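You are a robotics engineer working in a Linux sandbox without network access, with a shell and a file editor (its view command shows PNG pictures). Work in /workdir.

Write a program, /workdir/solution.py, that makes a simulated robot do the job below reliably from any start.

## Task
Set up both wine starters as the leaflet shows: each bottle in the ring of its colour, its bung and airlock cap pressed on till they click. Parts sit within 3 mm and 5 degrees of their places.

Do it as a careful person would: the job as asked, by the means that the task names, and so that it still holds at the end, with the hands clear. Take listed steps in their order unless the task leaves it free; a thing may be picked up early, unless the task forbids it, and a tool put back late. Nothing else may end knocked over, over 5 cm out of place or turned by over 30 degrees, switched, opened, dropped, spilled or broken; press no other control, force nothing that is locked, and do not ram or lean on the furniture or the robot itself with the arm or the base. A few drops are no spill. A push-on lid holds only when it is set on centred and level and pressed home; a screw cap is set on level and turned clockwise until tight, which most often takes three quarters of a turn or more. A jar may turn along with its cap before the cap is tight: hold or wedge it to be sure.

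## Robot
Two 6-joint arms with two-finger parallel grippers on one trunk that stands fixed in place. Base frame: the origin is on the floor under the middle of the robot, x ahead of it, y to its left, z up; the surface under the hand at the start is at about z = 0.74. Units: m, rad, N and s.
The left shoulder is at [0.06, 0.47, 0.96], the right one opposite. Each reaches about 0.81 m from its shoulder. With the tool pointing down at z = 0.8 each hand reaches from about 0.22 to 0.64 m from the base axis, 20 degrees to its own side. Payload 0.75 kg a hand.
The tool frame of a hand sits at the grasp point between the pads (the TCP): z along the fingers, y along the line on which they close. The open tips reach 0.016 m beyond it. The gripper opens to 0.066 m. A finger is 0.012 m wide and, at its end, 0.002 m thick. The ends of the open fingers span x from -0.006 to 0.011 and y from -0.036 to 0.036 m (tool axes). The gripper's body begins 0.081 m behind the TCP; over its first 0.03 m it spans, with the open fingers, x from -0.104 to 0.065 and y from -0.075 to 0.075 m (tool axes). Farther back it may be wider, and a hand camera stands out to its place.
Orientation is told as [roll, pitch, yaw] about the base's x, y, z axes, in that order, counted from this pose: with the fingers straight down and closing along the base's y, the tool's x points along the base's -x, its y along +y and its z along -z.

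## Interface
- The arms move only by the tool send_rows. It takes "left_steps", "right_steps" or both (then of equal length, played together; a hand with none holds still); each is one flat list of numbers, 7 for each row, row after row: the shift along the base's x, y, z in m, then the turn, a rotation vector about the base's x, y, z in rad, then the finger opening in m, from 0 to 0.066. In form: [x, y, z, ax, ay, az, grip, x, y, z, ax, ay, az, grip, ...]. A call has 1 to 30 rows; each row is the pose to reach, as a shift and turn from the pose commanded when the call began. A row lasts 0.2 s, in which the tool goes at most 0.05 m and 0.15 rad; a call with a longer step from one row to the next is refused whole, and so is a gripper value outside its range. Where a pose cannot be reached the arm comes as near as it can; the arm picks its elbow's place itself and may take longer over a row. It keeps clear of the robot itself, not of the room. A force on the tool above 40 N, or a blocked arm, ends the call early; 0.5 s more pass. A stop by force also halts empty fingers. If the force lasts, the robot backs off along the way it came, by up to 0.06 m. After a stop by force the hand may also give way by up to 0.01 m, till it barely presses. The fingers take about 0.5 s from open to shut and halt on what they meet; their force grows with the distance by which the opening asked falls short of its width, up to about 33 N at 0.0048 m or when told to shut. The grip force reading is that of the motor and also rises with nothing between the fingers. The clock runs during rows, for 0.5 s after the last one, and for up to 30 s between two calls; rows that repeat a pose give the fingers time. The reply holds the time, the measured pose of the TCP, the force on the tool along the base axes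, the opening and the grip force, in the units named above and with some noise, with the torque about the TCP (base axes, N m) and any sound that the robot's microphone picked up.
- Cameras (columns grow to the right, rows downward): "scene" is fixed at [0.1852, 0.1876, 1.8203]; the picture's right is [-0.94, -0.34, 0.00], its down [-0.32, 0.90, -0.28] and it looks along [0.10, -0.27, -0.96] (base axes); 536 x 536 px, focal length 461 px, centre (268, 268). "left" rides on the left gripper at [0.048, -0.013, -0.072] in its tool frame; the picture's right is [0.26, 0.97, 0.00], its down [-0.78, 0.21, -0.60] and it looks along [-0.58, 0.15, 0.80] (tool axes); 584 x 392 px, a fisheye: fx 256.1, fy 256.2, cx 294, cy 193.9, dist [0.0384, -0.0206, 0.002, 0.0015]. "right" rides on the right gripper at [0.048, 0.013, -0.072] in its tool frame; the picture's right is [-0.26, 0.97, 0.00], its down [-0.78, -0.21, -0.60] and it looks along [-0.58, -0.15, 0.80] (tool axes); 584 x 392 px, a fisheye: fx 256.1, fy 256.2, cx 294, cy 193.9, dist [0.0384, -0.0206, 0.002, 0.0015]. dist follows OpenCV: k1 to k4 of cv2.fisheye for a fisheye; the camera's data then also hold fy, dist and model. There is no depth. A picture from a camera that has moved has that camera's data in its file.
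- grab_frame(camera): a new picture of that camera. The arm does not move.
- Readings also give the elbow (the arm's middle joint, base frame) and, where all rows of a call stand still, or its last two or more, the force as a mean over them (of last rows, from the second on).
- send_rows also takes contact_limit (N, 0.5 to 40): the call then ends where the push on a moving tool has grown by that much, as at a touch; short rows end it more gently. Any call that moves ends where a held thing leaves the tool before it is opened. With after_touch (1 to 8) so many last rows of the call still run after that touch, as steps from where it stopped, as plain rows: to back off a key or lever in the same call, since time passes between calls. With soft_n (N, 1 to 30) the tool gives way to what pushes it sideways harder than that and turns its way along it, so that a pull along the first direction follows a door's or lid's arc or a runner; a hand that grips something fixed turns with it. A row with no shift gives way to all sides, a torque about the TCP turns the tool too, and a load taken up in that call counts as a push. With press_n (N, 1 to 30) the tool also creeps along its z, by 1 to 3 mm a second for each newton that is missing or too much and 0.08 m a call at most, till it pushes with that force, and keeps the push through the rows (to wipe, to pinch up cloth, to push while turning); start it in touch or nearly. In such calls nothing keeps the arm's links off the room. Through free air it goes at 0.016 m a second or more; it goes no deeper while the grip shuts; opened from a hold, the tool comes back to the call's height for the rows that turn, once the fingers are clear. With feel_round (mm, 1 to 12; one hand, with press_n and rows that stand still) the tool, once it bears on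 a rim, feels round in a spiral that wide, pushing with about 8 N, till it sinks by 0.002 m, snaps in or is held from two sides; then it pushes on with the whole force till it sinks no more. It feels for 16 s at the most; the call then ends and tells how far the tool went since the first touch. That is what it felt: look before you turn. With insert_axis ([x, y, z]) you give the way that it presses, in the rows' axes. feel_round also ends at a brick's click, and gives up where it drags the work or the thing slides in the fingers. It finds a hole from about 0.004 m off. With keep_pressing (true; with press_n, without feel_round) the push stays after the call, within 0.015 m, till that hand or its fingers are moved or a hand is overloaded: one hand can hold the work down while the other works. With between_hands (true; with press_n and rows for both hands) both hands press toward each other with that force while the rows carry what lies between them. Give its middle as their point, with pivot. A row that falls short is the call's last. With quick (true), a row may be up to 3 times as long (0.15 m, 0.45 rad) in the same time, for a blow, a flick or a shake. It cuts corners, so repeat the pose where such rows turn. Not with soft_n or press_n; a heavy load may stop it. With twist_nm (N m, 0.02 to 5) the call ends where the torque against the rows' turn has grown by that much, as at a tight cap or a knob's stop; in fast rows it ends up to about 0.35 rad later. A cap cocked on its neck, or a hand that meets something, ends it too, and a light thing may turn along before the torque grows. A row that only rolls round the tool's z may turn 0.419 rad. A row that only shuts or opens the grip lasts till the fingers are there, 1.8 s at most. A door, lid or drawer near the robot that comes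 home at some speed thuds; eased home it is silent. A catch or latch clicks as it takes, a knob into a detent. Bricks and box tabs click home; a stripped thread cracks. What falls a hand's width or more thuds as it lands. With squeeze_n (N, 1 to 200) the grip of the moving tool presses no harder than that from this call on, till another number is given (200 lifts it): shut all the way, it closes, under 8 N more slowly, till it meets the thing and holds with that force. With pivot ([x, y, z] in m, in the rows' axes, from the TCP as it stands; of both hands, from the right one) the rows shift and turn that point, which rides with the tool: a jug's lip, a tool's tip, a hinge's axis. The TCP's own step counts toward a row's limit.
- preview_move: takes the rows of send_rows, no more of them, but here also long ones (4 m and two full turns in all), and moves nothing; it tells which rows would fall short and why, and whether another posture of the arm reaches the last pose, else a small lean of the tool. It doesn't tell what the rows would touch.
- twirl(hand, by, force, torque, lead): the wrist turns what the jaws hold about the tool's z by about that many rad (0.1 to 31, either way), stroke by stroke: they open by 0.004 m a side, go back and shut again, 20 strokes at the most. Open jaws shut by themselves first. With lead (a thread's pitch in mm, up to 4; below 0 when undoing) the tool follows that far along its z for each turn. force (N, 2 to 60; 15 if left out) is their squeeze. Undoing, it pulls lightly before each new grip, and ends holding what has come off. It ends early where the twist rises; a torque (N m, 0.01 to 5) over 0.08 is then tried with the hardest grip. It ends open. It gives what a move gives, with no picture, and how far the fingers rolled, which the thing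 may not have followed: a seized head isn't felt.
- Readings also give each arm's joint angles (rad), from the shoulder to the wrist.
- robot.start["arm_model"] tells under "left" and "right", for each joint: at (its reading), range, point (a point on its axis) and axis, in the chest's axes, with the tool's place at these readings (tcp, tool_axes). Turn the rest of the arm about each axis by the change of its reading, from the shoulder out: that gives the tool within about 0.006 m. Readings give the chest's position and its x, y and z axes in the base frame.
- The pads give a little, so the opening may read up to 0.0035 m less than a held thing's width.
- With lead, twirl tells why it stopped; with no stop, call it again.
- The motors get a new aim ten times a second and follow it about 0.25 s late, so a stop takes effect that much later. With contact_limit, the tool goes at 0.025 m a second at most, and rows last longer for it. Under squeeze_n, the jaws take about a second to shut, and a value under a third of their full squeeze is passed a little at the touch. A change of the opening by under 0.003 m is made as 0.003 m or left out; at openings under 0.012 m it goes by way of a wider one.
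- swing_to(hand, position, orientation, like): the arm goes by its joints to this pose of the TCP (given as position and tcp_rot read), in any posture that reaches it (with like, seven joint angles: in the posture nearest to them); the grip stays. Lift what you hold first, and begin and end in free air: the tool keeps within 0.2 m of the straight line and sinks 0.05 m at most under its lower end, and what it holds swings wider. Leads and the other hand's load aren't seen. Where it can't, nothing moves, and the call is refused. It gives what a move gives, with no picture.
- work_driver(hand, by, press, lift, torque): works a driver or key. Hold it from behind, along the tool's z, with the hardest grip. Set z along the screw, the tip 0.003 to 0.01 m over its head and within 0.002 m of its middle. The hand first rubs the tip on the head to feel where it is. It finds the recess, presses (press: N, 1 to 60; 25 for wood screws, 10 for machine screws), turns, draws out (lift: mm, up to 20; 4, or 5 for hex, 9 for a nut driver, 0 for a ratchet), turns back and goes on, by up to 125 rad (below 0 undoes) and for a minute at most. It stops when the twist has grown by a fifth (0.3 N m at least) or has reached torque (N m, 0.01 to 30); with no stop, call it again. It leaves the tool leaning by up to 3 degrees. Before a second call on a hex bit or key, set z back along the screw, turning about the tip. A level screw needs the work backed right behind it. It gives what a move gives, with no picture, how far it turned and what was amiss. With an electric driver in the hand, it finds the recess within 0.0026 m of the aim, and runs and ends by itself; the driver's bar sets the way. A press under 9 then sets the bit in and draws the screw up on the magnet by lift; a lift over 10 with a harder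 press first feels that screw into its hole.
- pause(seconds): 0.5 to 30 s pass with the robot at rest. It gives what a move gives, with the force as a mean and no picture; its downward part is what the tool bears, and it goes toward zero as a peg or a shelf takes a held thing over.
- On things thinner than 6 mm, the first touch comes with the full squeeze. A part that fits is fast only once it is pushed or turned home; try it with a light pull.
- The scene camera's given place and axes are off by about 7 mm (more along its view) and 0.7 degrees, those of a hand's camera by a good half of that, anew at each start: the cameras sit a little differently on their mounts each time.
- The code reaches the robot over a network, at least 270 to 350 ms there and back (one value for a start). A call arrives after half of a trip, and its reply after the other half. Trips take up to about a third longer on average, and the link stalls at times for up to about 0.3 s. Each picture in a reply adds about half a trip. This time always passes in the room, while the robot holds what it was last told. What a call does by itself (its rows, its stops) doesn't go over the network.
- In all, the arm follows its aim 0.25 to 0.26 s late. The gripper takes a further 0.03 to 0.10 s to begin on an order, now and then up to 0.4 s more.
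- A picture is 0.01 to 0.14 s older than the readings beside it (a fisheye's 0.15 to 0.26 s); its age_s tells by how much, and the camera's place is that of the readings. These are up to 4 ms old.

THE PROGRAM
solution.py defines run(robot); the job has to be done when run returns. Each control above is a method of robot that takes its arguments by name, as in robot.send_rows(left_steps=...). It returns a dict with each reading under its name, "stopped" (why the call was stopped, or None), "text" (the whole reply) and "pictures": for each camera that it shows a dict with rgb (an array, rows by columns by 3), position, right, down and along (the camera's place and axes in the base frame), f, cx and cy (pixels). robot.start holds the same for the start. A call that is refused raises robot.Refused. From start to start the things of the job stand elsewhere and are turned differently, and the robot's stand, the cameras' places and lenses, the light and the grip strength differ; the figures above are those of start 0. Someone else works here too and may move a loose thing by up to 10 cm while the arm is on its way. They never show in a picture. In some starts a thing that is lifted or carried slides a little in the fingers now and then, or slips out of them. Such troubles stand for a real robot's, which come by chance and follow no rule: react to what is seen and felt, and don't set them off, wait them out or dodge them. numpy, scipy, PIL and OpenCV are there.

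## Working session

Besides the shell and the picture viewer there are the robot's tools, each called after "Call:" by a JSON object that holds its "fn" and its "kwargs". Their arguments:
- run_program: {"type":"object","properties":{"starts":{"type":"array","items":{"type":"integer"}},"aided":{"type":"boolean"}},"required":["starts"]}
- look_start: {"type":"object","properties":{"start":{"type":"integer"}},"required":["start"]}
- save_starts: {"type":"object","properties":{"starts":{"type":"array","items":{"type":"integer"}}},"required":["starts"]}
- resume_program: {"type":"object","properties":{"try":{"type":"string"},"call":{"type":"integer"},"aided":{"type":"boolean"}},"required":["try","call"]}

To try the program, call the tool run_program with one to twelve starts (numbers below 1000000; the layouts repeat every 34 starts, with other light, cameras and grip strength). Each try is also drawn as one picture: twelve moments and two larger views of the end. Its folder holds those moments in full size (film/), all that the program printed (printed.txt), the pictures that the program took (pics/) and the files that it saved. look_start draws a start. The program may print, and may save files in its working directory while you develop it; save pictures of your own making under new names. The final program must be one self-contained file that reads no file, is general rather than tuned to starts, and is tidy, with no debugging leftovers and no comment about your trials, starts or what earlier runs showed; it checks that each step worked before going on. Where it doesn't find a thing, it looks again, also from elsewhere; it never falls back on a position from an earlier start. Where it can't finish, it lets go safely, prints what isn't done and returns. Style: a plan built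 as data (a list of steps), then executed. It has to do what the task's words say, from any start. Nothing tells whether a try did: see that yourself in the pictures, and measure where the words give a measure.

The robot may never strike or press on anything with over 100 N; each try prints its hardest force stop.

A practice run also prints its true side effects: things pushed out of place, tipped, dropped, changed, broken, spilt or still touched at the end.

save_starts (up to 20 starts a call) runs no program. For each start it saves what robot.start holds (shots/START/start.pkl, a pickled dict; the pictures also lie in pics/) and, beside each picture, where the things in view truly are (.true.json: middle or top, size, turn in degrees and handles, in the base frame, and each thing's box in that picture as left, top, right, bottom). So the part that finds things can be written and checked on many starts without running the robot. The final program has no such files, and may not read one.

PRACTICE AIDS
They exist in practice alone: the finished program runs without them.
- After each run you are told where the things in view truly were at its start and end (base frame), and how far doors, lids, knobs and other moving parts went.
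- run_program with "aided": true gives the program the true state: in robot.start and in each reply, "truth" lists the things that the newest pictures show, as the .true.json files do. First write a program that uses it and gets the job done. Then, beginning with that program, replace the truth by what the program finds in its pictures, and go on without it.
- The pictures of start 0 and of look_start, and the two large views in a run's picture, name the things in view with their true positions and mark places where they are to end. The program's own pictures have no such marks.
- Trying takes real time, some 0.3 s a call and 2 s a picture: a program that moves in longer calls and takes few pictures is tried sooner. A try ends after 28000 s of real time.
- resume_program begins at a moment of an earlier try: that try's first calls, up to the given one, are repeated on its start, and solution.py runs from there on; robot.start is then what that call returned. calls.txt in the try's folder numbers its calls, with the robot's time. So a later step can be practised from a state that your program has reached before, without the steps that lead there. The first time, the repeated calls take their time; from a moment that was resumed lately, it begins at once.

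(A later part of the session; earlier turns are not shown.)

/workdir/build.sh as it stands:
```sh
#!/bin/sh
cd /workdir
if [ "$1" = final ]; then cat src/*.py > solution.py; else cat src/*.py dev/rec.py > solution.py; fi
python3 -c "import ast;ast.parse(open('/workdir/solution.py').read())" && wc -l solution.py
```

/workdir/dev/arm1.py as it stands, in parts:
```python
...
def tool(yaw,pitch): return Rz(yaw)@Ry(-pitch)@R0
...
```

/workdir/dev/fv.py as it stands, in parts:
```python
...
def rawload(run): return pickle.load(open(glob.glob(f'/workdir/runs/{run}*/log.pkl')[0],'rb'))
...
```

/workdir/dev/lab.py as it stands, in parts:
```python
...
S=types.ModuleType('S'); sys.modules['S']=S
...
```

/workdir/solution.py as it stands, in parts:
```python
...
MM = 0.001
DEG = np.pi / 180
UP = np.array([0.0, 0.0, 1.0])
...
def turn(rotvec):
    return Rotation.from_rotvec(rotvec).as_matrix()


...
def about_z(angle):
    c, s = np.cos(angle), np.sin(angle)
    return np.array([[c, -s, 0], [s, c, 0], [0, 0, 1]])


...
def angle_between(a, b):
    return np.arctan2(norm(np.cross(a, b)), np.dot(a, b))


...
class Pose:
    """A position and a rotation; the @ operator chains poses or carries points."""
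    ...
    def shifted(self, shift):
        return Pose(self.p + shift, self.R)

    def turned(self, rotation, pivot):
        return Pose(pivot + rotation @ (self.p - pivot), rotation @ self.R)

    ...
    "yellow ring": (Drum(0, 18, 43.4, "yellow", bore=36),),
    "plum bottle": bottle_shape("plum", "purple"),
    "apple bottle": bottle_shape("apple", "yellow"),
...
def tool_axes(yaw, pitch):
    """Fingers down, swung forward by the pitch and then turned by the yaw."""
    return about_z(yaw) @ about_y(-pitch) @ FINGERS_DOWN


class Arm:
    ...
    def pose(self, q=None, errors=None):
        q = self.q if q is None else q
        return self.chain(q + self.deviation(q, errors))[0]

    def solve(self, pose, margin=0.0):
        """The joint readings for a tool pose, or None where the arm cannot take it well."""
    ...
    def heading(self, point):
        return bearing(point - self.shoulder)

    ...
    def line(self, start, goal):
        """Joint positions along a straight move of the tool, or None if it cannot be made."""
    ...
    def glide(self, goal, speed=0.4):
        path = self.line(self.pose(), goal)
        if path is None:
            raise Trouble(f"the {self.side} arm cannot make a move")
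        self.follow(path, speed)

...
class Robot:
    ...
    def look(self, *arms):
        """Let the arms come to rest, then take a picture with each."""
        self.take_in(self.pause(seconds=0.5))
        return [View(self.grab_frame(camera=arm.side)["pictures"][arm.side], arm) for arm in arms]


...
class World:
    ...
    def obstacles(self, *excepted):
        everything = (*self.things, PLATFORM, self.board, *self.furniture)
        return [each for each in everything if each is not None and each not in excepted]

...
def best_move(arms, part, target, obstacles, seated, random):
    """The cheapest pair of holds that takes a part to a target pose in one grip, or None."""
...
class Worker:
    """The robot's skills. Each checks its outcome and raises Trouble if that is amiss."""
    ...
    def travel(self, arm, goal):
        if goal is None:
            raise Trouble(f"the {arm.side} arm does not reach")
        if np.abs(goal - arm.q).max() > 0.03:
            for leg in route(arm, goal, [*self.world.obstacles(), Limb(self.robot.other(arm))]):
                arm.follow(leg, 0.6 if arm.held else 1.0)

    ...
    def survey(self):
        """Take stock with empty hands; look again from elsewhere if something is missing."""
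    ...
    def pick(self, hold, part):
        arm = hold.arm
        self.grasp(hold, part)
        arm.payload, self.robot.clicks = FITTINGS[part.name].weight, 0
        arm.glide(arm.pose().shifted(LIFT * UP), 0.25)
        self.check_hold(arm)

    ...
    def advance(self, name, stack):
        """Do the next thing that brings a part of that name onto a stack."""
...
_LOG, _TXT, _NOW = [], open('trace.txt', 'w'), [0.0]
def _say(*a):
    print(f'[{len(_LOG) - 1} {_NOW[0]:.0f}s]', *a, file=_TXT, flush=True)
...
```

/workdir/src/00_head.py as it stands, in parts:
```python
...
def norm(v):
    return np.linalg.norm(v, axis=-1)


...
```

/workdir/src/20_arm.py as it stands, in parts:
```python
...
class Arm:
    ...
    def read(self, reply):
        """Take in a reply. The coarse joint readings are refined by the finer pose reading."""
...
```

Call:
{"fn": "run_program", "kwargs": {"starts": [3,4,6,7,9,11,12,13], "aided": true}}

```text
start 3: the program ran to its end; ended at 1101 s after 616 calls; force stops 0; side effects: none; picture: runs/024_start3/film.png
truly, at the start (base frame, m): bottle board middle [0.566, -0.005, 0.756], turned 88.0 degrees; plum starter bottle middle [0.696, 0.212, 0.819], turned 163.0 degrees; airlock middle [0.343, -0.149, 0.779], turned -41.0 degrees; airlock bell middle [0.663, -0.309, 0.755], turned 75.0 degrees; apple starter bottle middle [0.561, 0.22, 0.819], turned 157.0 degrees; airlock middle [0.362, -0.38, 0.779], turned 124.0 degrees; airlock bell middle [0.459, -0.313, 0.755], turned -145.0 degrees; bored bung middle [0.441, 0.269, 0.754], turned -127.0 degrees; airlock cap middle [0.458, -0.38, 0.746], turned -146.0 degrees; bored bung middle [0.368, 0.081, 0.754], turned 21.0 degrees; airlock cap middle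 [0.355, -0.027, 0.746], turned -166.0 degrees; drilled block middle [0.585, -0.275, 0.754], turned -90.0 degrees; mould end middle [0.495, 0.99, 0.766], turned -94.0 degrees
truly, at the end (base frame, m): bottle board middle [0.564, -0.007, 0.756], turned 87.0 degrees; plum starter bottle middle [0.557, -0.077, 0.833], turned -166.0 degrees; airlock middle [0.563, 0.063, 0.94], turned -11.0 degrees; airlock bell middle [0.563, 0.062, 0.951], turned -54.0 degrees; apple starter bottle middle [0.563, 0.063, 0.833], turned 146.0 degrees; airlock middle [0.557, -0.077, 0.94], turned -104.0 degrees; airlock bell middle [0.558, -0.074, 0.951], turned 125.0 degrees; bored bung middle [0.563, 0.063, 0.91], turned -6.0 degrees; airlock cap middle [0.557, -0.077, 0.976], turned 114.0 degrees; bored bung middle [0.557, -0.077, 0.911], turned 34.0 degrees; airlock cap middle [0.563, 0.063, 0.976], turned -96.0 degrees
Both wine starters are set up.

start 4: the program ran to its end; ended at 1169 s after 663 calls; force stops 0; side effects: none; picture: runs/024_start4/film.png
truly, at the start (base frame, m): bottle board middle [0.485, 0.014, 0.756], turned -88.0 degrees; plum starter bottle middle [0.495, 0.411, 0.819], turned -136.0 degrees; airlock middle [0.466, -0.269, 0.779], turned -82.0 degrees; airlock bell middle [0.567, -0.172, 0.755], turned 48.0 degrees; apple starter bottle middle [0.468, 0.255, 0.819], turned 155.0 degrees; airlock middle [0.451, -0.199, 0.779], turned 4.0 degrees; airlock bell middle [0.329, -0.089, 0.755], turned 82.0 degrees; bored bung middle [0.355, 0.168, 0.754], turned 50.0 degrees; airlock cap middle [0.641, -0.13, 0.746], turned -105.0 degrees; bored bung middle [0.34, 0.003, 0.754], turned 128.0 degrees; airlock cap middle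 [0.378, -0.254, 0.746], turned -130.0 degrees; drilled block middle [0.535, -0.275, 0.754], turned -90.0 degrees
truly, at the end (base frame, m): bottle board middle [0.485, 0.013, 0.756], turned -88.0 degrees; plum starter bottle middle [0.486, 0.082, 0.833], turned -166.0 degrees; airlock middle [0.492, -0.056, 0.94], turned -23.0 degrees; airlock bell middle [0.49, -0.056, 0.951], turned 9.0 degrees; apple starter bottle middle [0.491, -0.057, 0.833], turned 34.0 degrees; airlock middle [0.485, 0.082, 0.94], turned 115.0 degrees; airlock bell middle [0.485, 0.079, 0.951], turned 81.0 degrees; bored bung middle [0.486, 0.082, 0.911], turned -71.0 degrees; airlock cap middle [0.492, -0.056, 0.976], turned -95.0 degrees; bored bung middle [0.491, -0.057, 0.911], turned 69.0 degrees; airlock cap middle [0.485, 0.081, 0.976], turned -1.0 degrees
Both wine starters are set up.

start 6: the program ran to its end; ended at 1099 s after 624 calls; force stops 0; side effects: none; picture: runs/024_start6/film.png
truly, at the start (base frame, m): bottle board middle [0.521, -0.04, 0.756], turned 156.0 degrees; plum starter bottle middle [0.621, 0.196, 0.819], turned 126.0 degrees; airlock middle [0.609, -0.42, 0.783], turned -19.0 degrees; airlock bell middle [0.392, -0.197, 0.755], turned -63.0 degrees; apple starter bottle middle [0.387, 0.395, 0.819], turned -42.0 degrees; airlock middle [0.53, -0.216, 0.779], turned 142.0 degrees; airlock bell middle [0.317, -0.152, 0.755], turned -141.0 degrees; bored bung middle [0.426, 0.196, 0.754], turned -32.0 degrees; airlock cap middle [0.322, -0.066, 0.746], turned 16.0 degrees; bored bung middle [0.461, 0.132, 0.754], turned -5.0 degrees; airlock cap middle [0.468, -0.339, 0.746], turned 126.0 degrees; drilled block middle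 [0.576, -0.364, 0.754], turned -91.0 degrees
truly, at the end (base frame, m): bottle board middle [0.521, -0.04, 0.756], turned 156.0 degrees; plum starter bottle middle [0.581, -0.073, 0.833], turned 147.0 degrees; airlock middle [0.581, -0.073, 0.94], turned -32.0 degrees; airlock bell middle [0.583, -0.071, 0.951], turned 177.0 degrees; apple starter bottle middle [0.454, -0.015, 0.833], turned -53.0 degrees; airlock middle [0.455, -0.016, 0.94], turned -173.0 degrees; airlock bell middle [0.457, -0.018, 0.951], turned -22.0 degrees; bored bung middle [0.454, -0.016, 0.911], turned 67.0 degrees; airlock cap middle [0.455, -0.017, 0.977], turned 96.0 degrees; bored bung middle [0.581, -0.073, 0.911], turned 147.0 degrees; airlock cap middle [0.582, -0.073, 0.976], turned -103.0 degrees
Both wine starters are set up.

start 7: the program ran to its end; ended at 1041 s after 619 calls; force stops 0; side effects: none; picture: runs/024_start7/film.png
truly, at the start (base frame, m): bottle board middle [0.531, -0.026, 0.756], turned -112.0 degrees; plum starter bottle middle [0.335, 0.342, 0.819], turned -111.0 degrees; airlock middle [0.369, -0.014, 0.779], turned -31.0 degrees; airlock bell middle [0.402, -0.445, 0.755], turned -172.0 degrees; apple starter bottle middle [0.302, 0.066, 0.819], turned -174.0 degrees; airlock middle [0.58, -0.243, 0.779], turned -25.0 degrees; airlock bell middle [0.403, -0.232, 0.755], turned -180.0 degrees; bored bung middle [0.42, 0.196, 0.754], turned -94.0 degrees; airlock cap middle [0.352, -0.094, 0.746], turned -119.0 degrees; bored bung middle [0.632, 0.278, 0.754], turned -134.0 degrees; airlock cap middle [0.226, -0.119, 0.746], turned -163.0 degrees; drilled block middle [0.485, -0.275, 0.754], turned -90.0 degrees
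truly, at the end (base frame, m): bottle board middle [0.529, -0.027, 0.756], turned -111.0 degrees; plum starter bottle middle [0.558, 0.036, 0.833], turned 111.0 degrees; airlock middle [0.558, 0.036, 0.94], turned -54.0 degrees; airlock bell middle [0.509, -0.09, 0.951], turned 108.0 degrees; apple starter bottle middle [0.508, -0.093, 0.833], turned 153.0 degrees; airlock middle [0.508, -0.092, 0.94], turned 17.0 degrees; airlock bell middle [0.557, 0.033, 0.951], turned -98.0 degrees; bored bung middle [0.508, -0.093, 0.911], turned -33.0 degrees; airlock cap middle [0.558, 0.036, 0.976], turned -59.0 degrees; bored bung middle [0.558, 0.036, 0.911], turned 167.0 degrees; airlock cap middle [0.508, -0.092, 0.976], turned 50.0 degrees
Both wine starters are set up.

start 9: the program ran to its end; ended at 1022 s after 584 calls; force stops 0; side effects: none; picture: runs/024_start9/film.png
truly, at the start (base frame, m): bottle board middle [0.494, -0.023, 0.756], turned -177.0 degrees; plum starter bottle middle [0.415, 0.187, 0.819], turned -122.0 degrees; airlock middle [0.271, -0.055, 0.779], turned 158.0 degrees; airlock bell middle [0.443, -0.386, 0.755], turned 53.0 degrees; apple starter bottle middle [0.348, 0.31, 0.819], turned 149.0 degrees; airlock middle [0.347, -0.309, 0.779], turned 75.0 degrees; airlock bell middle [0.493, -0.153, 0.755], turned -21.0 degrees; bored bung middle [0.281, 0.029, 0.754], turned 86.0 degrees; airlock cap middle [0.312, -0.411, 0.746], turned 88.0 degrees; bored bung middle [0.55, 0.101, 0.754], turned 38.0 degrees; airlock cap middle [0.338, -0.172, 0.746], turned -72.0 degrees; drilled block middle [0.485, -0.275, 0.754], turned -90.0 degrees
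truly, at the end (base frame, m): bottle board middle [0.494, -0.026, 0.756], turned -178.0 degrees; plum starter bottle middle [0.563, -0.029, 0.833], turned 158.0 degrees; airlock middle [0.564, -0.028, 0.94], turned 80.0 degrees; airlock bell middle [0.427, -0.035, 0.951], turned -28.0 degrees; apple starter bottle middle [0.424, -0.033, 0.833], turned 160.0 degrees; airlock middle [0.425, -0.033, 0.94], turned -4.0 degrees; airlock bell middle [0.566, -0.027, 0.951], turned -90.0 degrees; bored bung middle [0.424, -0.033, 0.911], turned 175.0 degrees; airlock cap middle [0.425, -0.033, 0.976], turned -141.0 degrees; bored bung middle [0.563, -0.029, 0.91], turned 57.0 degrees; airlock cap middle [0.564, -0.028, 0.976], turned 38.0 degrees
Both wine starters are set up.

start 11: the program ran to its end; ended at 1048 s after 604 calls; force stops 0; side effects: none; picture: runs/024_start11/film.png
truly, at the start (base frame, m): bottle board middle [0.446, -0.056, 0.756], turned -178.0 degrees; plum starter bottle middle [0.574, 0.321, 0.819], turned -97.0 degrees; airlock middle [0.552, -0.173, 0.779], turned 125.0 degrees; airlock bell middle [0.271, -0.04, 0.755], turned -27.0 degrees; apple starter bottle middle [0.528, 0.214, 0.819], turned 11.0 degrees; airlock middle [0.506, -0.414, 0.779], turned -128.0 degrees; airlock bell middle [0.305, -0.162, 0.755], turned -145.0 degrees; bored bung middle [0.359, 0.201, 0.754], turned 11.0 degrees; airlock cap middle [0.367, -0.364, 0.746], turned -148.0 degrees; bored bung middle [0.337, 0.078, 0.754], turned -44.0 degrees; airlock cap middle [0.298, -0.447, 0.746], turned 42.0 degrees; drilled block middle [0.485, -0.275, 0.754], turned -90.0 degrees; starters leaflet middle [0.73, -0.029, 0.873], turned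 -88.0 degrees
truly, at the end (base frame, m): bottle board middle [0.444, -0.056, 0.756], turned -178.0 degrees; plum starter bottle middle [0.514, -0.059, 0.833], turned -60.0 degrees; airlock middle [0.514, -0.059, 0.94], turned 115.0 degrees; airlock bell middle [0.371, -0.063, 0.951], turned 12.0 degrees; apple starter bottle middle [0.373, -0.063, 0.833], turned -17.0 degrees; airlock middle [0.373, -0.063, 0.94], turned -34.0 degrees; airlock bell middle [0.515, -0.058, 0.951], turned 144.0 degrees; bored bung middle [0.514, -0.059, 0.911], turned 131.0 degrees; airlock cap middle [0.514, -0.059, 0.976], turned 119.0 degrees; bored bung middle [0.373, -0.063, 0.911], turned 51.0 degrees; airlock cap middle [0.373, -0.063, 0.976], turned -4.0 degrees
Both wine starters are set up.

start 12: the program ran to its end; ended at 1221 s after 672 calls; force stops 0; side effects: none; picture: runs/024_start12/film.png
truly, at the start (base frame, m): bottle board middle [0.536, 0.022, 0.756], turned 12.0 degrees; plum starter bottle middle [0.604, 0.387, 0.819], turned 145.0 degrees; airlock middle [0.733, -0.32, 0.779], turned 3.0 degrees; airlock bell middle [0.455, -0.102, 0.755], turned -23.0 degrees; apple starter bottle middle [0.603, 0.226, 0.819], turned -144.0 degrees; airlock middle [0.477, -0.239, 0.779], turned -111.0 degrees; airlock bell middle [0.323, 0.039, 0.755], turned 95.0 degrees; bored bung middle [0.349, 0.223, 0.754], turned -21.0 degrees; airlock cap middle [0.525, -0.14, 0.746], turned 47.0 degrees; bored bung middle [0.43, 0.228, 0.754], turned -19.0 degrees; airlock cap middle [0.402, -0.311, 0.746], turned -143.0 degrees; drilled block middle [0.585, -0.275, 0.754], turned -90.0 degrees; mould end middle [0.495, 0.99, 0.766], turned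 -94.0 degrees
truly, at the end (base frame, m): bottle board middle [0.536, 0.021, 0.756], turned 12.0 degrees; plum starter bottle middle [0.467, 0.009, 0.833], turned 106.0 degrees; airlock middle [0.467, 0.01, 0.94], turned 43.0 degrees; airlock bell middle [0.469, 0.012, 0.951], turned -94.0 degrees; apple starter bottle middle [0.603, 0.039, 0.833], turned 178.0 degrees; airlock middle [0.603, 0.038, 0.94], turned 123.0 degrees; airlock bell middle [0.603, 0.038, 0.951], turned 134.0 degrees; bored bung middle [0.467, 0.009, 0.91], turned 90.0 degrees; airlock cap middle [0.603, 0.038, 0.976], turned 171.0 degrees; bored bung middle [0.603, 0.039, 0.911], turned -137.0 degrees; airlock cap middle [0.467, 0.01, 0.976], turned 10.0 degrees
Both wine starters are set up.

start 13: the program ran to its end; ended at 1435 s after 823 calls; force stops 0; side effects: none; picture: runs/024_start13/film.png
truly, at the start (base frame, m): bottle board middle [0.436, -0.045, 0.756], turned -84.0 degrees; plum starter bottle middle [0.586, 0.143, 0.819], turned -51.0 degrees; airlock middle [0.561, 0.003, 0.779], turned -80.0 degrees; airlock bell middle [0.576, -0.203, 0.755], turned -55.0 degrees; apple starter bottle middle [0.525, 0.29, 0.819], turned 96.0 degrees; airlock middle [0.46, -0.428, 0.779], turned -5.0 degrees; airlock bell middle [0.262, -0.158, 0.755], turned 158.0 degrees; bored bung middle [0.317, -0.051, 0.754], turned 113.0 degrees; airlock cap middle [0.606, -0.108, 0.746], turned 149.0 degrees; bored bung middle [0.412, 0.209, 0.754], turned 81.0 degrees; airlock cap middle [0.304, -0.276, 0.746], turned -98.0 degrees; drilled block middle [0.535, -0.325, 0.754], turned -90.0 degrees
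truly, at the end (base frame, m): bottle board middle [0.436, -0.045, 0.756], turned -84.0 degrees; plum starter bottle middle [0.431, 0.025, 0.833], turned -71.0 degrees; airlock middle [0.431, 0.025, 0.94], turned 175.0 degrees; airlock bell middle [0.451, -0.112, 0.951], turned -74.0 degrees; apple starter bottle middle [0.447, -0.115, 0.833], turned 157.0 degrees; airlock middle [0.448, -0.114, 0.94], turned -104.0 degrees; airlock bell middle [0.432, 0.023, 0.951], turned 58.0 degrees; bored bung middle [0.447, -0.114, 0.911], turned -157.0 degrees; airlock cap middle [0.431, 0.025, 0.976], turned -122.0 degrees; bored bung middle [0.431, 0.025, 0.911], turned -169.0 degrees; airlock cap middle [0.449, -0.114, 0.976], turned 22.0 degrees
Trouble with the airlock at the purple ring: the airlock and the bung do not show as they should
Trouble with the cap at the purple ring: the cap and the airlock do not show as they should
Both wine starters are set up.
```

```bash
cd /workdir; cat dev/q3.py; for s in 3 4 6 7 9 11 12 13; do echo == $s; grep -h 'peek\|TROUBLE\|!!' runs/024_start$s/trace.txt | grep -v snap | cut -c1-200; done; grep -A42 'PICK bell' runs/024_start13/trace.txt | grep -v 'before\| fit ' | head -90
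```

```text
from fv import *
import re
for run in sys.argv[1:]:
    L=rawload(run); txt=open(glob.glob(f'/workdir/runs/{run}*/trace.txt')[0]).read().splitlines(); part=None
    for k,l in enumerate(txt):
        if 'PICK' in l: part=l.split()[3]; side='left' if ' left ' in l else 'right'
        if part=='bell' and l.endswith('let_go'):
            i=int(re.match(r'\[(\d+)',l).group(1)); print(run,side,txt[k-1][:60])
            for j in range(i-1,i+5):
                r=L[j]['reply']; T=r.get('truth') or []
                al=[t for t in T if t['name']=='airlock' and t['centre'][2]>.9]; b=[t for t in T if t['name']=='airlock bell' and t['centre'][2]>.9 and side+'_position' in r and S.norm(np.subtract(t['centre'],r[side+'_position']))<.12]
                if b and al:
                    b=min(b,key=lambda t:S.norm(np.subtract(t['centre'],r[side+'_position']))); a=min(al,key=lambda t:S.norm(np.subtract(t['centre'],b['centre'])))
                    print('   ',j,np.subtract(b['centre'],a['centre'])*1e3,b['tilt'],a['tilt'],np.array(r[side+'_position'])*1e3,r[side+'_tcp_rot'],r[side+'_finger_gap'])
== 3
[427 741s]   peek red 1.0 TRUE [ 2.  2. 11.] err [-1.8 -1.8 -0.5]
[462 819s]   peek red 0.0 
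[511 911s]   peek red 1.0 TRUE [ 1. -1. 11.] err [-0.9  1.  -0.5]
== 4
[494 848s]   peek red 1.0 TRUE [ 1. -1. 11.] err [-0.9  0.9 -0.5]
[545 944s]   peek red 1.0 TRUE [-2.  0. 11.] err [ 2.3  0.3 -0.5]
== 6
[463 815s]   peek red 1.0 TRUE [ 2.  1. 11.] err [-1.9 -0.9 -0.5]
[513 908s]   peek red 1.0 TRUE [ 1. -2. 11.] err [-0.6  1.6 -0.5]
== 7
[437 726s]   peek red 1.0 TRUE [ 1. -1. 11.] err [-1.   0.7 -0.5]
[498 834s]   peek red 1.0 TRUE [ 1.  1. 11.] err [-1.  -0.8 -0.5]
== 9
[416 722s]   peek red 1.0 TRUE [ 2.  1. 11.] err [-1.9 -0.9 -0.5]
[472 826s]   peek red 1.0 TRUE [ 3. -2. 11.] err [-2.8  2.1 -0.5]
== 11
[437 757s]   peek red 1.0 TRUE [ 2.  0. 11.] err [-1.9 -0.1 -0.5]
[483 844s]   peek red 1.0 TRUE [ 0. -2. 11.] err [-0.   1.9 -0.5]
== 12
[471 822s]   peek red 1.0 TRUE [ 1.  0. 11.] err [-0.8 -0.1 -0.5]
[526 921s]   peek red 1.0 TRUE [ 1.  0. 11.] err [-1.  -0.1 -0.5]
== 13
[325 543s] TROUBLE in measure : the airlock and the bung do not show as they should
[557 966s]   peek red 1.0 TRUE [ 2. -2. 11.] err [-1.9  1.9 -0.5]
[608 1056s]   peek red 1.0 TRUE [ 2.  1. 11.] err [-1.8 -0.7 -0.5]
[651 1123s] TROUBLE in measure : the cap and the airlock do not show as they should
[509 878s] PICK bell right cost 0.3 pitch 35 [ 254.2 -158.1  740.3]
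[514 889s]   found [ 256.7 -158.   741.7] tilt0.4
[517 893s]   found [ 256.4 -158.   742. ] tilt0.6
[520 897s]   found [ 256.5 -157.7  741.6] tilt0.9
[521 899s]       step miss [-0.3 -0.1 -0.6]
[524 903s]   hold pad-on-part h26.5 r0.6 tilt2.2 gap21.8
[527 907s]   hold pad-on-part h26.4 r0.5 tilt0.4 gap21.8
[527 907s]   seat
[530 921s]   watch
[531 926s]   approach
[534 927s]   measure [ -3.6   3.9 106.7] ang0.9 pad-on-part h28.1 r2.0 tilt0.9 gap21.8 seat tilt0.6 offset [ 1.5 -1.7  1. ]
[534 927s]      bell TRUE [-3.  3. 82.] err [-0.4  0.1  0.3]
[538 931s]   measure [ 0.8  0.7 92.3] ang0.5 pad-on-part h28.9 r3.0 tilt0.7 gap21.8 seat tilt0.9 offset [ 2.9 -2.3  0.5]
[538 931s]      bell TRUE [ 2.  0. 68.] err [-0.5 -0.  -0.1]
[538 931s]   enter
[539 934s]       step [ 0.4  0.1 83.2] ang1.3 load 0 fz 2 gap 21.8
[542 935s]   measure [ 0.2 -0.  83.1] ang2.0 pad-on-part h28.0 r3.1 tilt1.9 gap21.8 seat tilt0.8 offset [ 2.7 -2.4  0.5]
[542 935s]      bell TRUE [ 1.  0. 59.] err [-0.1 -0.3 -0.3]
[543 938s]       step [-0.2 -0.4 81.7] ang2.2 load 0 fz 1 gap 21.8
[544 939s]       step [-0.2 -0.6 80.2] ang2.0 load 0 fz 1 gap 21.8
[545 940s]       step [-0.2 -0.7 80.3] ang2.0 load 0 fz 0 gap 21.8
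[546 941s]       step [ 0.2  0.1 81.3] ang1.4 load 0 fz 3 gap 21.8
[547 942s]       step [ 0.7 -1.  77.7] ang1.5 load 0 fz 3 gap 21.8
[548 944s]       step [-1.7  0.2 74.4] ang1.7 load 0 fz -0 gap 21.8
[548 944s]   finish
[550 947s]       step [-0.1  0.3 60.9] ang0.3 load 0 fz 2 gap 21.8
[550 947s]   let_go
[557 966s]   peek red 1.0 TRUE [ 2. -2. 11.] err [-1.9  1.9 -0.5]
[557 966s]   accept
[558 972s]   choose
[558 972s]   move cost 0.3 seats
[558 972s] PICK bell right cost 0.3 pitch 35 [ 568.6 -202.2  739.5]
[562 979s]   found [ 567.4 -203.7  741.4] tilt0.8
[565 983s]   found [ 567.6 -203.9  741.2] tilt1.0
[568 987s]   found [ 567.8 -203.4  741. ] tilt1.0
[569 989s]       step miss [ 1.9  0.5 -0.3]
[570 990s]       step miss [-0.3 -0.3 -0.5]
[573 995s]   hold pad-on-part h27.7 r0.8 tilt0.4 gap22.1
[576 999s]   hold pad-on-part h27.7 r1.0 tilt0.3 gap22.1
[576 999s]   seat
[578 1008s]   watch
[579 1013s]   approach
[582 1014s]   measure [ -1.6  -1.3 106.2] ang1.7 pad-on-part h29.4 r0.7 tilt0.6 gap22.1 seat tilt1.1 offset [ 0.3 -0.7 -1.2]
[582 1014s]      bell TRUE [ 1.  0. 82.] err [-1.6 -0.7 -0.2]
[586 1019s]   measure [ 0.5  2.  93.7] ang1.0 pad-on-part h30.0 r1.3 tilt0.5 gap22.1 seat tilt1.4 offset [ 1.1 -2.  -0.6]
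[586 1019s]      bell TRUE [ 2.  3. 70.] err [-0.4 -0.  -0.8]
[586 1019s]   enter
[587 1021s]       step [ 0.5  1.  84.5] ang0.3 load 0 fz 4 gap 22.1
[588 1022s]       step [ 0.6  0.6 82.4] ang0.2 load 0 fz 4 gap 22.1
[591 1024s]   measure [ 0.5  0.3 81.9] ang0.5 pad-on-part h30.0 r1.5 tilt1.4 gap22.1 seat tilt1.7 offset [ 1.8 -3.8 -0.6]
[591 1024s]      bell TRUE [ 2.  1. 58.] err [-0.5  0.6 -0.5]
[592 1026s]       step [-1.  -0.  80.9] ang0.6 load 0 fz -1 gap 22.1
[593 1027s]       step [-0.7  0.5 80.2] ang0.6 load 0 fz -3 gap 22.1
[594 1029s]       step [ 1.5  0.7 81.1] ang0.5 load 0 fz -3 gap 22.1
[595 1030s]       step [ 0.9 -0.1 80.8] ang0.1 load 0 fz 2 gap 22.1
[596 1031s]       step [ 0.1 -0.2 80.4] ang0.1 load 0 fz 2 gap 22.1
[597 1032s]       step [ 0.7  0.6 79.2] ang0.3 load 0 fz 4 gap 22.1
[598 1034s]       step [ 0.1 -0.4 75.8] ang0.1 load 0 fz 4 gap 22.1
[599 1035s]       step [-0.9  0.1 71.6] ang0.7 load 0 fz 4 gap 22.1
[599 1035s]   finish
[601 1038s]       step [-0.1 -0.1 59.4] ang0.5 load 0 fz 2 gap 22.1
[601 1038s]   let_go
```

```bash
cd /workdir/dev && cat > q4.py <<'E'
from fv import *
import re
for run in sys.argv[1:]:
    L=rawload(run); txt=open(glob.glob(f'/workdir/runs/{run}*/trace.txt')[0]).read().splitlines()
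    marks={}
    for l in txt:
        m=re.match(r'\[(\d+) \d+s\]\s+(let_go|finish|press|enter|approach|accept)$',l)
        if m: marks[int(m.group(1))]=m.group(2)
    cols={}
    for j,e in enumerate(L):
        T=(e.get('reply') or {}).get('truth') or []
        for a in T:
            if a['name']=='airlock' and abs(a['centre'][2]-.94)<.003:
                k=next((k for k in cols if S.norm(np.subtract(k,a['centre']))<.02),tuple(a['centre']))
                b=[t for t in T if t['name']=='airlock bell' and S.norm(np.subtract(t['centre'],a['centre'])[:2])<.008 and t['centre'][2]<1.0]
                if b:
                    d=np.round(np.subtract(b[0]['centre'],a['centre'])*1e3).astype(int).tolist()
                    v=(d,b[0]['tilt'],a['tilt'],np.round(np.subtract(a['centre'],k)*1e3).astype(int).tolist()[:2])
                    c=cols.setdefault(k,[])
                    if not c or c[-1][1]!=v: c.append((j,v))
                else: cols.setdefault(k,[])
    for k,c in cols.items():
        print(run,k)
        out=[]
        for j,(d,bt,at,am) in c:
            m=max((i for i in marks if i<j),default=0)
            out.append(f'{marks[m][:3]}{j}:{d[0]},{d[1]},{d[2]} t{bt}/{at} a{am[0]},{am[1]}')
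        print('    '+' | '.join(out[-14:]))
E
python3 q4.py 024_start3 024_start4 024_start7 024_start13 024_start6; python3 - <<'E'
import sys; sys.path.insert(0,'/workdir/dev')
from fv import *
L=rawload('024_start3'); print([t for t in L[-1]['reply'].get('truth') or L[511]['reply']['truth'] if 'bell' in t['name']])
E
```

```text
024_start3 (0.557, -0.077, 0.941)
    ent416:2,1,56 t4/1 a0,0 | ent417:2,1,55 t4/1 a0,0 | ent418:2,1,53 t4/1 a0,0 | ent419:2,2,51 t4/1 a0,0 | fin420:1,1,38 t3/1 a0,0 | let421:2,2,11 t1/1 a0,0 | ent549:2,2,10 t2/1 a0,1 | fin550:2,2,11 t2/2 a0,1 | pre551:1,3,10 t2/1 a0,0 | pre552:2,2,11 t2/2 a0,1 | pre553:1,2,11 t1/1 a0,1 | pre556:1,3,11 t0/0 a0,0 | let558:2,2,11 t1/1 a0,1 | let559:1,3,11 t0/0 a0,0
024_start3 (0.563, 0.063, 0.942)
    ent498:0,-1,56 t5/0 a0,0 | ent499:0,-1,53 t5/0 a0,0 | ent500:-1,1,49 t6/0 a0,0 | fin501:-1,-1,35 t5/0 a0,0 | fin502:1,0,36 t5/0 a0,0 | fin503:0,0,34 t5/0 a0,0 | let504:1,-1,11 t0/0 a0,0 | fin601:0,-1,11 t0/0 a0,0 | pre602:1,-1,11 t0/0 a0,0 | pre605:0,-1,11 t0/0 a0,0 | pre606:1,-1,11 t0/0 a0,0 | pre608:0,-1,11 t0/0 a0,1 | let609:0,-1,11 t1/1 a0,1 | let610:0,-1,11 t0/0 a0,0
024_start4 (0.485, 0.082, 0.941)
    ent480:1,1,58 t1/1 a0,0 | ent481:0,-1,58 t1/1 a0,0 | ent485:0,-1,51 t2/1 a0,0 | fin486:2,-2,40 t2/1 a0,0 | fin487:1,-1,35 t2/1 a0,0 | let488:1,-1,11 t1/1 a1,0 | pre592:0,-3,11 t1/1 a0,0 | pre595:0,-2,11 t1/1 a0,-1 | pre596:0,-3,11 t1/1 a0,0 | pre599:0,-2,11 t1/1 a0,-1 | pre600:-1,-3,11 t1/1 a0,-1 | let601:0,-2,11 t1/1 a0,-1 | let602:0,-3,11 t1/1 a0,0
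024_start4 (0.491, -0.056, 0.941)
    fin535:3,1,39 t4/2 a0,0 | fin536:0,1,34 t4/2 a0,0 | fin537:2,1,36 t4/2 a0,0 | let539:-2,0,11 t2/2 a0,0 | pre592:-2,0,11 t1/1 a0,0 | ent647:-1,0,11 t2/2 a0,0 | fin648:-1,0,11 t1/1 a0,0 | pre649:-1,1,11 t3/3 a1,0 | pre650:-2,0,11 t1/1 a1,0 | pre651:-1,0,12 t1/1 a0,0 | pre652:-1,0,11 t1/1 a0,0 | pre654:-1,0,12 t1/1 a0,0 | pre655:-1,1,11 t1/1 a0,-1 | let656:-2,0,11 t1/1 a1,0
024_start7 (0.558, 0.035, 0.941)
    ent421:0,0,57 t1/1 a0,0 | ent424:0,-1,56 t1/1 a0,0 | ent425:1,-1,56 t1/1 a0,0 | ent426:0,-1,52 t1/1 a0,0 | ent427:1,-1,48 t1/1 a0,0 | fin428:1,-1,38 t1/1 a0,0 | fin429:0,0,35 t1/1 a0,0 | let430:1,-1,11 t1/1 a0,0 | ent546:-1,-2,11 t3/1 a-1,0 | fin547:-1,-2,11 t1/1 a-1,0 | pre549:-1,-2,11 t1/1 a0,0 | pre553:-1,-2,11 t1/1 a0,1 | let554:-1,-3,11 t1/1 a0,1 | let555:-1,-3,11 t0/0 a0,1
024_start7 (0.508, -0.092, 0.941)
    fin486:0,-1,34 t3/1 a0,0 | fin487:2,0,38 t2/1 a0,0 | fin488:-1,-1,32 t3/1 a0,0 | fin489:1,1,33 t2/1 a0,0 | fin490:-1,-1,35 t3/1 a0,0 | fin491:0,0,37 t2/1 a0,0 | let492:1,1,11 t1/1 a0,0 | fin603:0,1,11 t1/1 a0,0 | pre604:1,2,11 t2/2 a0,0 | pre605:0,2,11 t2/1 a1,0 | pre606:1,2,11 t2/1 a0,0 | pre610:1,2,12 t2/1 a0,0 | let612:1,2,11 t2/1 a0,0 | let613:1,2,11 t1/1 a0,0
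024_start13 (0.431, 0.024, 0.942)
    ent543:1,-1,57 t2/1 a0,0 | ent544:1,-1,56 t2/1 a0,0 | ent546:2,-1,57 t2/1 a0,0 | ent547:2,-2,53 t2/1 a0,0 | ent548:0,0,50 t2/1 a0,0 | fin549:2,0,38 t2/1 a0,0 | fin550:1,0,37 t2/1 a0,0 | let551:2,-2,11 t1/1 a0,0 | fin751:1,-1,11 t2/0 a1,0 | pre752:2,-2,11 t1/1 a0,0 | pre754:2,-2,11 t0/0 a0,0 | pre758:2,-2,11 t1/1 a-1,1 | let759:1,-2,11 t1/1 a0,1 | let760:1,-2,11 t0/0 a0,1
024_start13 (0.447, -0.114, 0.94)
    ent596:2,1,56 t3/1 a1,0 | ent597:2,2,55 t3/1 a1,0 | ent598:2,1,52 t3/1 a1,0 | ent599:1,1,48 t4/1 a1,0 | fin600:2,0,39 t3/1 a1,0 | fin601:1,1,35 t4/1 a1,0 | let602:2,1,11 t1/1 a1,0 | ent805:2,1,11 t2/2 a1,1 | ent806:2,2,11 t7/2 a1,0 | fin807:3,2,10 t2/2 a1,0 | pre808:3,2,11 t3/3 a1,0 | pre809:3,2,11 t3/3 a2,0 | pre810:3,2,11 t2/2 a1,0 | pre812:3,2,11 t1/1 a1,0
024_start6 (0.582, -0.073, 0.941)
    fin451:0,2,36 t4/0 a0,0 | fin452:0,-1,33 t5/0 a0,0 | fin453:0,1,34 t4/0 a0,0 | fin454:1,1,37 t4/0 a0,0 | fin455:1,0,37 t4/0 a0,0 | let456:2,1,11 t0/0 a0,0 | ent552:2,2,11 t0/0 a0,0 | fin553:2,1,11 t0/0 a0,0 | pre554:2,2,11 t1/1 a0,-1 | pre555:1,2,11 t0/0 a0,0 | pre560:2,3,11 t0/0 a-1,-1 | pre561:2,2,11 t0/0 a-1,-1 | let562:2,2,11 t1/1 a-2,-1 | let563:2,2,11 t0/0 a-1,0
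024_start6 (0.454, -0.016, 0.942)
    ent504:3,-2,52 t3/3 a1,-1 | ent505:0,1,49 t3/3 a1,-1 | fin506:1,-2,36 t3/3 a1,-1 | let507:1,-2,11 t3/3 a1,-1 | pre559:1,-2,11 t2/2 a1,-1 | ent606:3,-1,11 t2/2 a1,-1 | pre609:3,-2,11 t2/2 a1,0 | pre610:3,-1,11 t2/2 a1,-1 | pre612:3,-1,11 t3/3 a1,-1 | pre614:3,-1,10 t2/2 a1,-1 | pre615:3,-1,11 t3/3 a0,-2 | pre616:2,-1,11 t2/2 a1,-1 | let617:3,-2,11 t2/2 a1,0 | let618:2,-2,11 t2/2 a1,0
[{'name': 'airlock bell', 'centre': [0.563, 0.062, 0.951], 'size': [0.022, 0.022, 0.03], 'yaw': -54.0, 'tilt': 0, 'foot_top_z': [0.936, 0.966]}, {'name': 'airlock bell', 'centre': [0.558, -0.074, 0.951], 'size': [0.022, 0.022, 0.03], 'yaw': 125.0, 'tilt': 0, 'foot_top_z': [0.936, 0.966]}]
```

```bash
cd /workdir/dev && cat cl.py pk.py; python3 cl.py 'airlock bell' 0 25
```

```text
"""close views of dropped parts"""
from lab import *
import re
def closes(run):
    L=pickle.load(open(glob.glob(f'/workdir/runs/{run}*/log.pkl')[0],'rb')); robot=S.Robot(Fake(L)); cal=[e['calibration'] for e in L if 'calibration' in e][0]
    for a,(e,p,R,b) in zip(robot.arms,cal): a.errors=e; a.mount=S.Pose(p,R); a.balance=b
    marks={}
    for l in open(glob.glob(f'/workdir/runs/{run}*/trace.txt')[0]):
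        m=re.match(r'\[(\d+) .*CLOSE (.*) (\[.*\]) (\S+) (\S+)',l)
        if m: marks[int(m.group(1))]=(m.group(2),np.array(eval(m.group(3))),float(m.group(4)),float(m.group(5)))
    for i,e in enumerate(L):
        r=e.get('reply') or {}
        if 'left_position' in r: robot.take_in(r)
        if i in marks:
            c=e['kw']['camera']; p=r['pictures'][c]; p['rgb']=cv2.imdecode(p['rgb'],1); v=S.View(p,robot.arms[c=='right']); v.index=i; v.raw=p['rgb']; yield v,marks[i]
RUNS=['023_start5','023_start8','023_start10','023_start14']
if __name__=='__main__':
    ims=[]
    for run in RUNS:
        for v,(n,c,tilt,yaw) in closes(run):
            if n==sys.argv[1] and tilt>=float(sys.argv[2]):
                half=int(float(sys.argv[3])*1e-3/S.norm(c-v.pose.p)*256); im=cv2.resize(draw(v,[],z=3,crop=c,half=half,gain=1.2),(200,200))[::-1,::-1].copy()
                cv2.putText(im,f'{run[9:]} t{tilt:.0f}',(4,16),0,.5,(255,255,0),1); ims.append(im)
    n=6; ims+=[0*ims[0]]*(-len(ims)%n)
    cv2.imwrite('/workdir/v/m.png',np.vstack([np.hstack(ims[i:i+n]) for i in range(0,len(ims),n)]))
"""tiles of all overhead looks in some runs"""
from fv import *
import re
def peeks(runs):
    for run in runs:
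        L=rawload(run); txt=open(glob.glob(f'/workdir/runs/{run}*/trace.txt')[0]).read().splitlines()
        for k,l in enumerate(txt):
            if 'peek red' in l:
                T,O,V=rebuild(L,int(txt[k-1].split('fit')[1].split()[0])); yield run,T[0],V[0],'TRUE' in l,l
if __name__=='__main__':
    ims=[]
    for run,al,v,full,l in peeks(sys.argv[1:]):
        c=al.pose@[0,0,.07]; half=int(.024/S.norm(c-v.pose.p)*256); im=cv2.resize(draw(v,[],z=4,crop=c,half=half,gain=1.3),(260,260))
        cv2.putText(im,f'{run[:3]}/{run[9:]} {S.red_under_bell(al,v):.2f} dip{90-np.degrees(S.angle_between(v.pose.p-c,S.UP)):.0f}',(4,16),0,.5,(255,255,0),1); ims.append(im)
    n=4 if len(ims)<=8 else 6; ims+=[0*ims[0]]*(-len(ims)%n)
    cv2.imwrite('/workdir/v/m.png',np.vstack([np.hstack(ims[i:i+n]) for i in range(0,len(ims),n)]))
```

View /workdir/v/m.png

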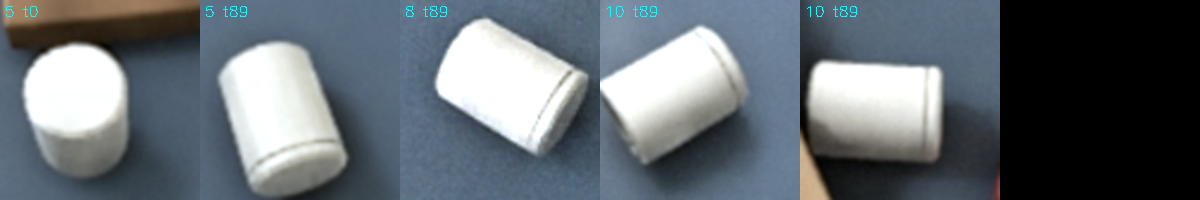

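```bash
cd /workdir && cat > dev/play.py <<'E'


def _play(controls):
    w = Worker(controls); w.survey(); stack = w.world.stacks['purple']; rnd = np.random.default_rng(1)
    for name in ('plum bottle', 'bung', 'airlock', 'bell'):
        while stack[-1].name != name: w.advance(name, stack)
    bell = stack.pop(); part = stack.pop(); w.world.loose.append(part)
    ob = w.world.obstacles(part, *stack[-2:]); ch = best_move(w.arms, part, part.pose, (ob, ob), True, w.whim)
    arm = ch.pick.arm; w.pick(ch.pick, part)
    side = np.sign(arm.shoulder[1]); place = np.array([0.40, side * 0.30, 1.0]); h = arm.heading(place)
    base = Pose(place, tool_axes(h, angle_between(-ch.pick.tool.axis, UP)))
    w.travel(arm, arm.solve(base)); base = arm.pose()
    for az in (0, 90, 180, 270, 45, 135):
        ax = about_z(h + az * DEG)[:, 0]
        for ang in (60, 50, 40, 30):
            g = base.turned(turn(ax * ang * DEG), base.p)
            if arm.line(base, g): break
        else: continue
        arm.glide(g, 0.5); 
        for k in range(3): arm.glide(g.shifted(0.02 * UP), 1.0); arm.glide(g, 1.0)
        arm.glide(base, 0.25); D = []
        for k in range(12):
            arm.glide(base.shifted(rnd.uniform(-4, 4, 3) * MM), 0.1); w.robot.look(arm)
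            T = _LOG[-1]['reply']['truth']; p = arm.pose().p
            a, b = ([t for t in T if t['name'] == n and norm(np.subtract(t['centre'], p)) < .06] for n in ('airlock', 'airlock bell'))
            if a and b: D.append(np.r_[np.subtract(b[0]['centre'], a[0]['centre']) * 1e3, a[0]['tilt'], b[0]['tilt']])
        if D: _say('PLAY', az, ang, len(D), np.mean(D, 0), f'r {norm(np.mean(D, 0)[:2]):.2f}', np.std(D, 0), 'axis', (arm.pose() @ arm.held.pose).axis * 11)
_run = _play
E
./build.sh && cat dev/play.py >> solution.py
```

```text
1938 solution.py
```

Call:
{"fn": "run_program", "kwargs": {"starts": [11], "aided": true}}

```text
start 11: the program ran to its end; ended at 882 s after 517 calls; force stops 0; side effects: starter lock0 is still touched; picture: runs/025_start11/film.png
truly, at the start (base frame, m): bottle board middle [0.446, -0.056, 0.756], turned -178.0 degrees; plum starter bottle middle [0.574, 0.321, 0.819], turned -97.0 degrees; airlock middle [0.552, -0.173, 0.779], turned 125.0 degrees; airlock bell middle [0.271, -0.04, 0.755], turned -27.0 degrees; apple starter bottle middle [0.528, 0.214, 0.819], turned 11.0 degrees; airlock middle [0.506, -0.414, 0.779], turned -128.0 degrees; airlock bell middle [0.305, -0.162, 0.755], turned -145.0 degrees; bored bung middle [0.359, 0.201, 0.754], turned 11.0 degrees; airlock cap middle [0.367, -0.364, 0.746], turned -148.0 degrees; bored bung middle [0.337, 0.078, 0.754], turned -44.0 degrees; airlock cap middle [0.298, -0.447, 0.746], turned 42.0 degrees; drilled block middle [0.485, -0.275, 0.754], turned -90.0 degrees; starters leaflet middle [0.73, -0.029, 0.873], turned -88.0 degrees
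truly, at the end (base frame, m): bottle board middle [0.444, -0.056, 0.756], turned -179.0 degrees; plum starter bottle middle [0.513, -0.059, 0.833], turned -64.0 degrees; airlock middle [0.404, -0.298, 0.967], turned 102.0 degrees; airlock bell middle [0.405, -0.295, 0.978], turned -150.0 degrees; apple starter bottle middle [0.528, 0.214, 0.819], turned 11.0 degrees; airlock middle [0.506, -0.414, 0.779], turned -128.0 degrees; airlock bell middle [0.305, -0.162, 0.755], turned -145.0 degrees; bored bung middle [0.513, -0.059, 0.911], turned 100.0 degrees; airlock cap middle [0.367, -0.364, 0.746], turned -148.0 degrees; bored bung middle [0.337, 0.078, 0.754], turned -44.0 degrees; airlock cap middle [0.298, -0.447, 0.746], turned 42.0 degrees; drilled block middle [0.485, -0.275, 0.754], turned -90.0 degrees
```

```bash
cd /workdir && grep 'PLAY\|TROUBLE' runs/025_start11/trace.txt; ./build.sh
```

```text
[337 589s] PLAY 0 60 12 [ 1.2 -2.6 11.   1.   1. ] r 2.83 [0.4 0.5 0.  0.  0. ] axis [ 0.1  0.2 11. ]
[382 662s] PLAY 90 60 12 [ 3.   0.9 11.2  1.   1. ] r 3.14 [0.  0.3 0.4 0.  0. ] axis [ 0.2  0.2 11. ]
[427 737s] PLAY 180 60 12 [-1.1  2.3 11.   2.   2. ] r 2.50 [0.3 0.4 0.  0.  0. ] axis [ 0.2  0.2 11. ]
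[472 809s] PLAY 45 60 12 [ 2.7 -1.2 11.1  2.2  2.2] r 2.91 [0.5 0.4 0.3 0.4 0.4] axis [ 0.2  0.2 11. ]
[517 882s] PLAY 135 60 12 [ 1.   2.3 11.2  2.1  2.1] r 2.54 [0.  0.5 0.4 0.3 0.3] axis [ 0.2  0.2 11. ]
1938 solution.py
```

```bash
cd /workdir && grep -B14 -A12 'TROUBLE' runs/024_start13/trace.txt | grep -v 'before\|step miss' | cut -c1-260; grep -c . runs/024_start*/trace.txt; grep -h 'cpu' runs/024_start*/trace.txt; grep -h '!!' runs/024_start*/trace.txt | cut -d'!' -f3 | cut -c1-80 | sort | uniq -c
```

```text
[310 526s]       step [-0.3  1.  31.7] ang0.6 load 0 fz -3 gap 34.4
[311 528s]       step [ 0.2  0.7 32.2] ang0.5 load 0 fz -2 gap 34.4
[312 529s]       step [ 0.4 -1.2 32.8] ang0.3 load 0 fz 1 gap 34.4
[313 530s]       step [-1.6 -0.3 30.4] ang0.6 load 0 fz -1 gap 34.4
[314 531s]       step [ 0.5  0.  32.2] ang0.2 load 0 fz -4 gap 34.4
[315 532s]       step [-0.4 -0.4 29.5] ang0.2 load 0 fz 4 gap 34.4
[316 534s]       step [-0.4 -1.1 29.4] ang0.1 load 0 fz 6 gap 34.4
[317 535s]       step [-0.4 -1.  29.3] ang0.1 load 0 fz 6 gap 34.4
[318 536s]       step [ 0.9 -0.8 28.7] ang0.4 load 0 fz 5 gap 34.7
[320 539s]       step [ 1.3 -0.8 35.4] ang0.3 load 0 fz -0 gap 34.7
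[321 540s]       step [-0.8  1.  30.6] ang0.2 load 0 fz 3 gap 34.7
[322 542s]       step [ 0.2  0.5 32.3] ang0.0 load 0 fz -5 gap 34.7
[325 543s]     fit 44 airlock:1.6/0.5 plum bottle:1.0/2.3 bung:1.6/1.5
[325 543s] TROUBLE in measure : the airlock and the bung do not show as they should
[325 543s] survey
[325 543s]   withdraw
[326 549s]   put_away
[326 549s]   set_down
[330 560s]       step [-133.7   13.  -150.5] ang0.4 load 0 fz 3 gap 34.7
[331 561s]       step [-132.9   14.  -151.5] ang0.6 load 0 fz 2 gap 34.7
[331 561s]   press
[332 562s]       step [ 0.8 -1.1  1.9] ang0.3 load 0 fz 5 gap 34.7
[333 563s]       step [ 0.4 -1.3  0.4] ang0.3 load 0 fz 6 gap 34.7
[334 564s]       step [ 0.3 -1.7  0.3] ang0.3 load 0 fz 7 gap 34.7
[334 564s]   let_go
[337 576s]   tour
--
[639 1110s]   measure [ -1.9   0.8 115.8] ang1.0 pad-on-part h9.7 r0.2 tilt1.4 gap42.6 seat tilt1.1 offset [ 3.4 -2.1 -1.1]
[639 1110s]      cap TRUE [-1.  0. 82.] err [ 0.  -0.4  0.8]
[643 1114s]     fit 87 cap:1.7/2.0 plum bottle:0.7/2.4 bung:0.7/1.4 airlock:1.6/1.5 bell:0.1/0.0
[643 1114s]   measure [-1.1 -2.1 89.6] ang0.5 pad-on-part h9.3 r0.6 tilt1.2 gap42.6 seat tilt0.8 offset [ 3.1 -2.1 -0.3]
[643 1114s]      cap TRUE [ 0. -2. 57.] err [-0.7 -0.8 -0.4]
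[643 1114s]   enter
[644 1117s]       step [ 1.   0.3 89.1] ang0.7 load 0 fz 3 gap 42.6
[645 1118s]       step [-0.6 -0.7 81.7] ang0.2 load 0 fz 4 gap 42.6
[646 1120s]       step [-1.  -1.  81.3] ang0.3 load 0 fz -4 gap 42.6
[647 1121s]       step [ 1.1  0.5 82.6] ang0.5 load 0 fz 1 gap 42.6
[648 1122s]       step [-0.1 -0.1 80.9] ang0.2 load 0 fz 2 gap 42.6
[651 1123s]     fit 88 cap:1.5/0.5 plum bottle:1.3/2.1 bung:1.0/1.7 airlock:2.2/1.6 bell:0.0/0.0
[651 1123s] TROUBLE in measure : the cap and the airlock do not show as they should
[651 1123s] survey
[651 1123s]   withdraw
[652 1129s]   put_away
[652 1129s]   set_down
[657 1144s]       step [-131.4   14.7 -159.6] ang0.5 load 0 fz 4 gap 42.6
[657 1144s]   press
[658 1145s]       step [-0.6 -0.1  0.2] ang0.2 load 0 fz 5 gap 42.6
[659 1147s]       step [ 0.4  2.9 -0.5] ang0.3 load 0 fz 8 gap 42.6
[659 1147s]   let_go
[663 1160s]   tour
[710 1241s] stock purple ring[423,25,755] plum bottle[423,25,755] bung[423,24,897] airlock[423,24,902] bell[423,24,937] yellow ring[439,-114,754] apple bottle[438,-115,755] bung[439,-113,897] airlock[439,-113,902] bell[440,-113,937] cap[296,-275,740] cap[290,4
[710 1241s]   choose
runs/024_start11/trace.txt:529
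runs/024_start12/trace.txt:574
runs/024_start13/trace.txt:642
runs/024_start3/trace.txt:521
runs/024_start4/trace.txt:584
runs/024_start6/trace.txt:538
runs/024_start7/trace.txt:539
runs/024_start9/trace.txt:505
[604 1048s] end; cpu 49
[672 1221s] end; cpu 73
[823 1435s] end; cpu 45
[616 1101s] end; cpu 32
[663 1169s] end; cpu 54
[624 1099s] end; cpu 38
[619 1041s] end; cpu 30
[584 1022s] end; cpu 31
     32  {'heard': 'snap'}
```

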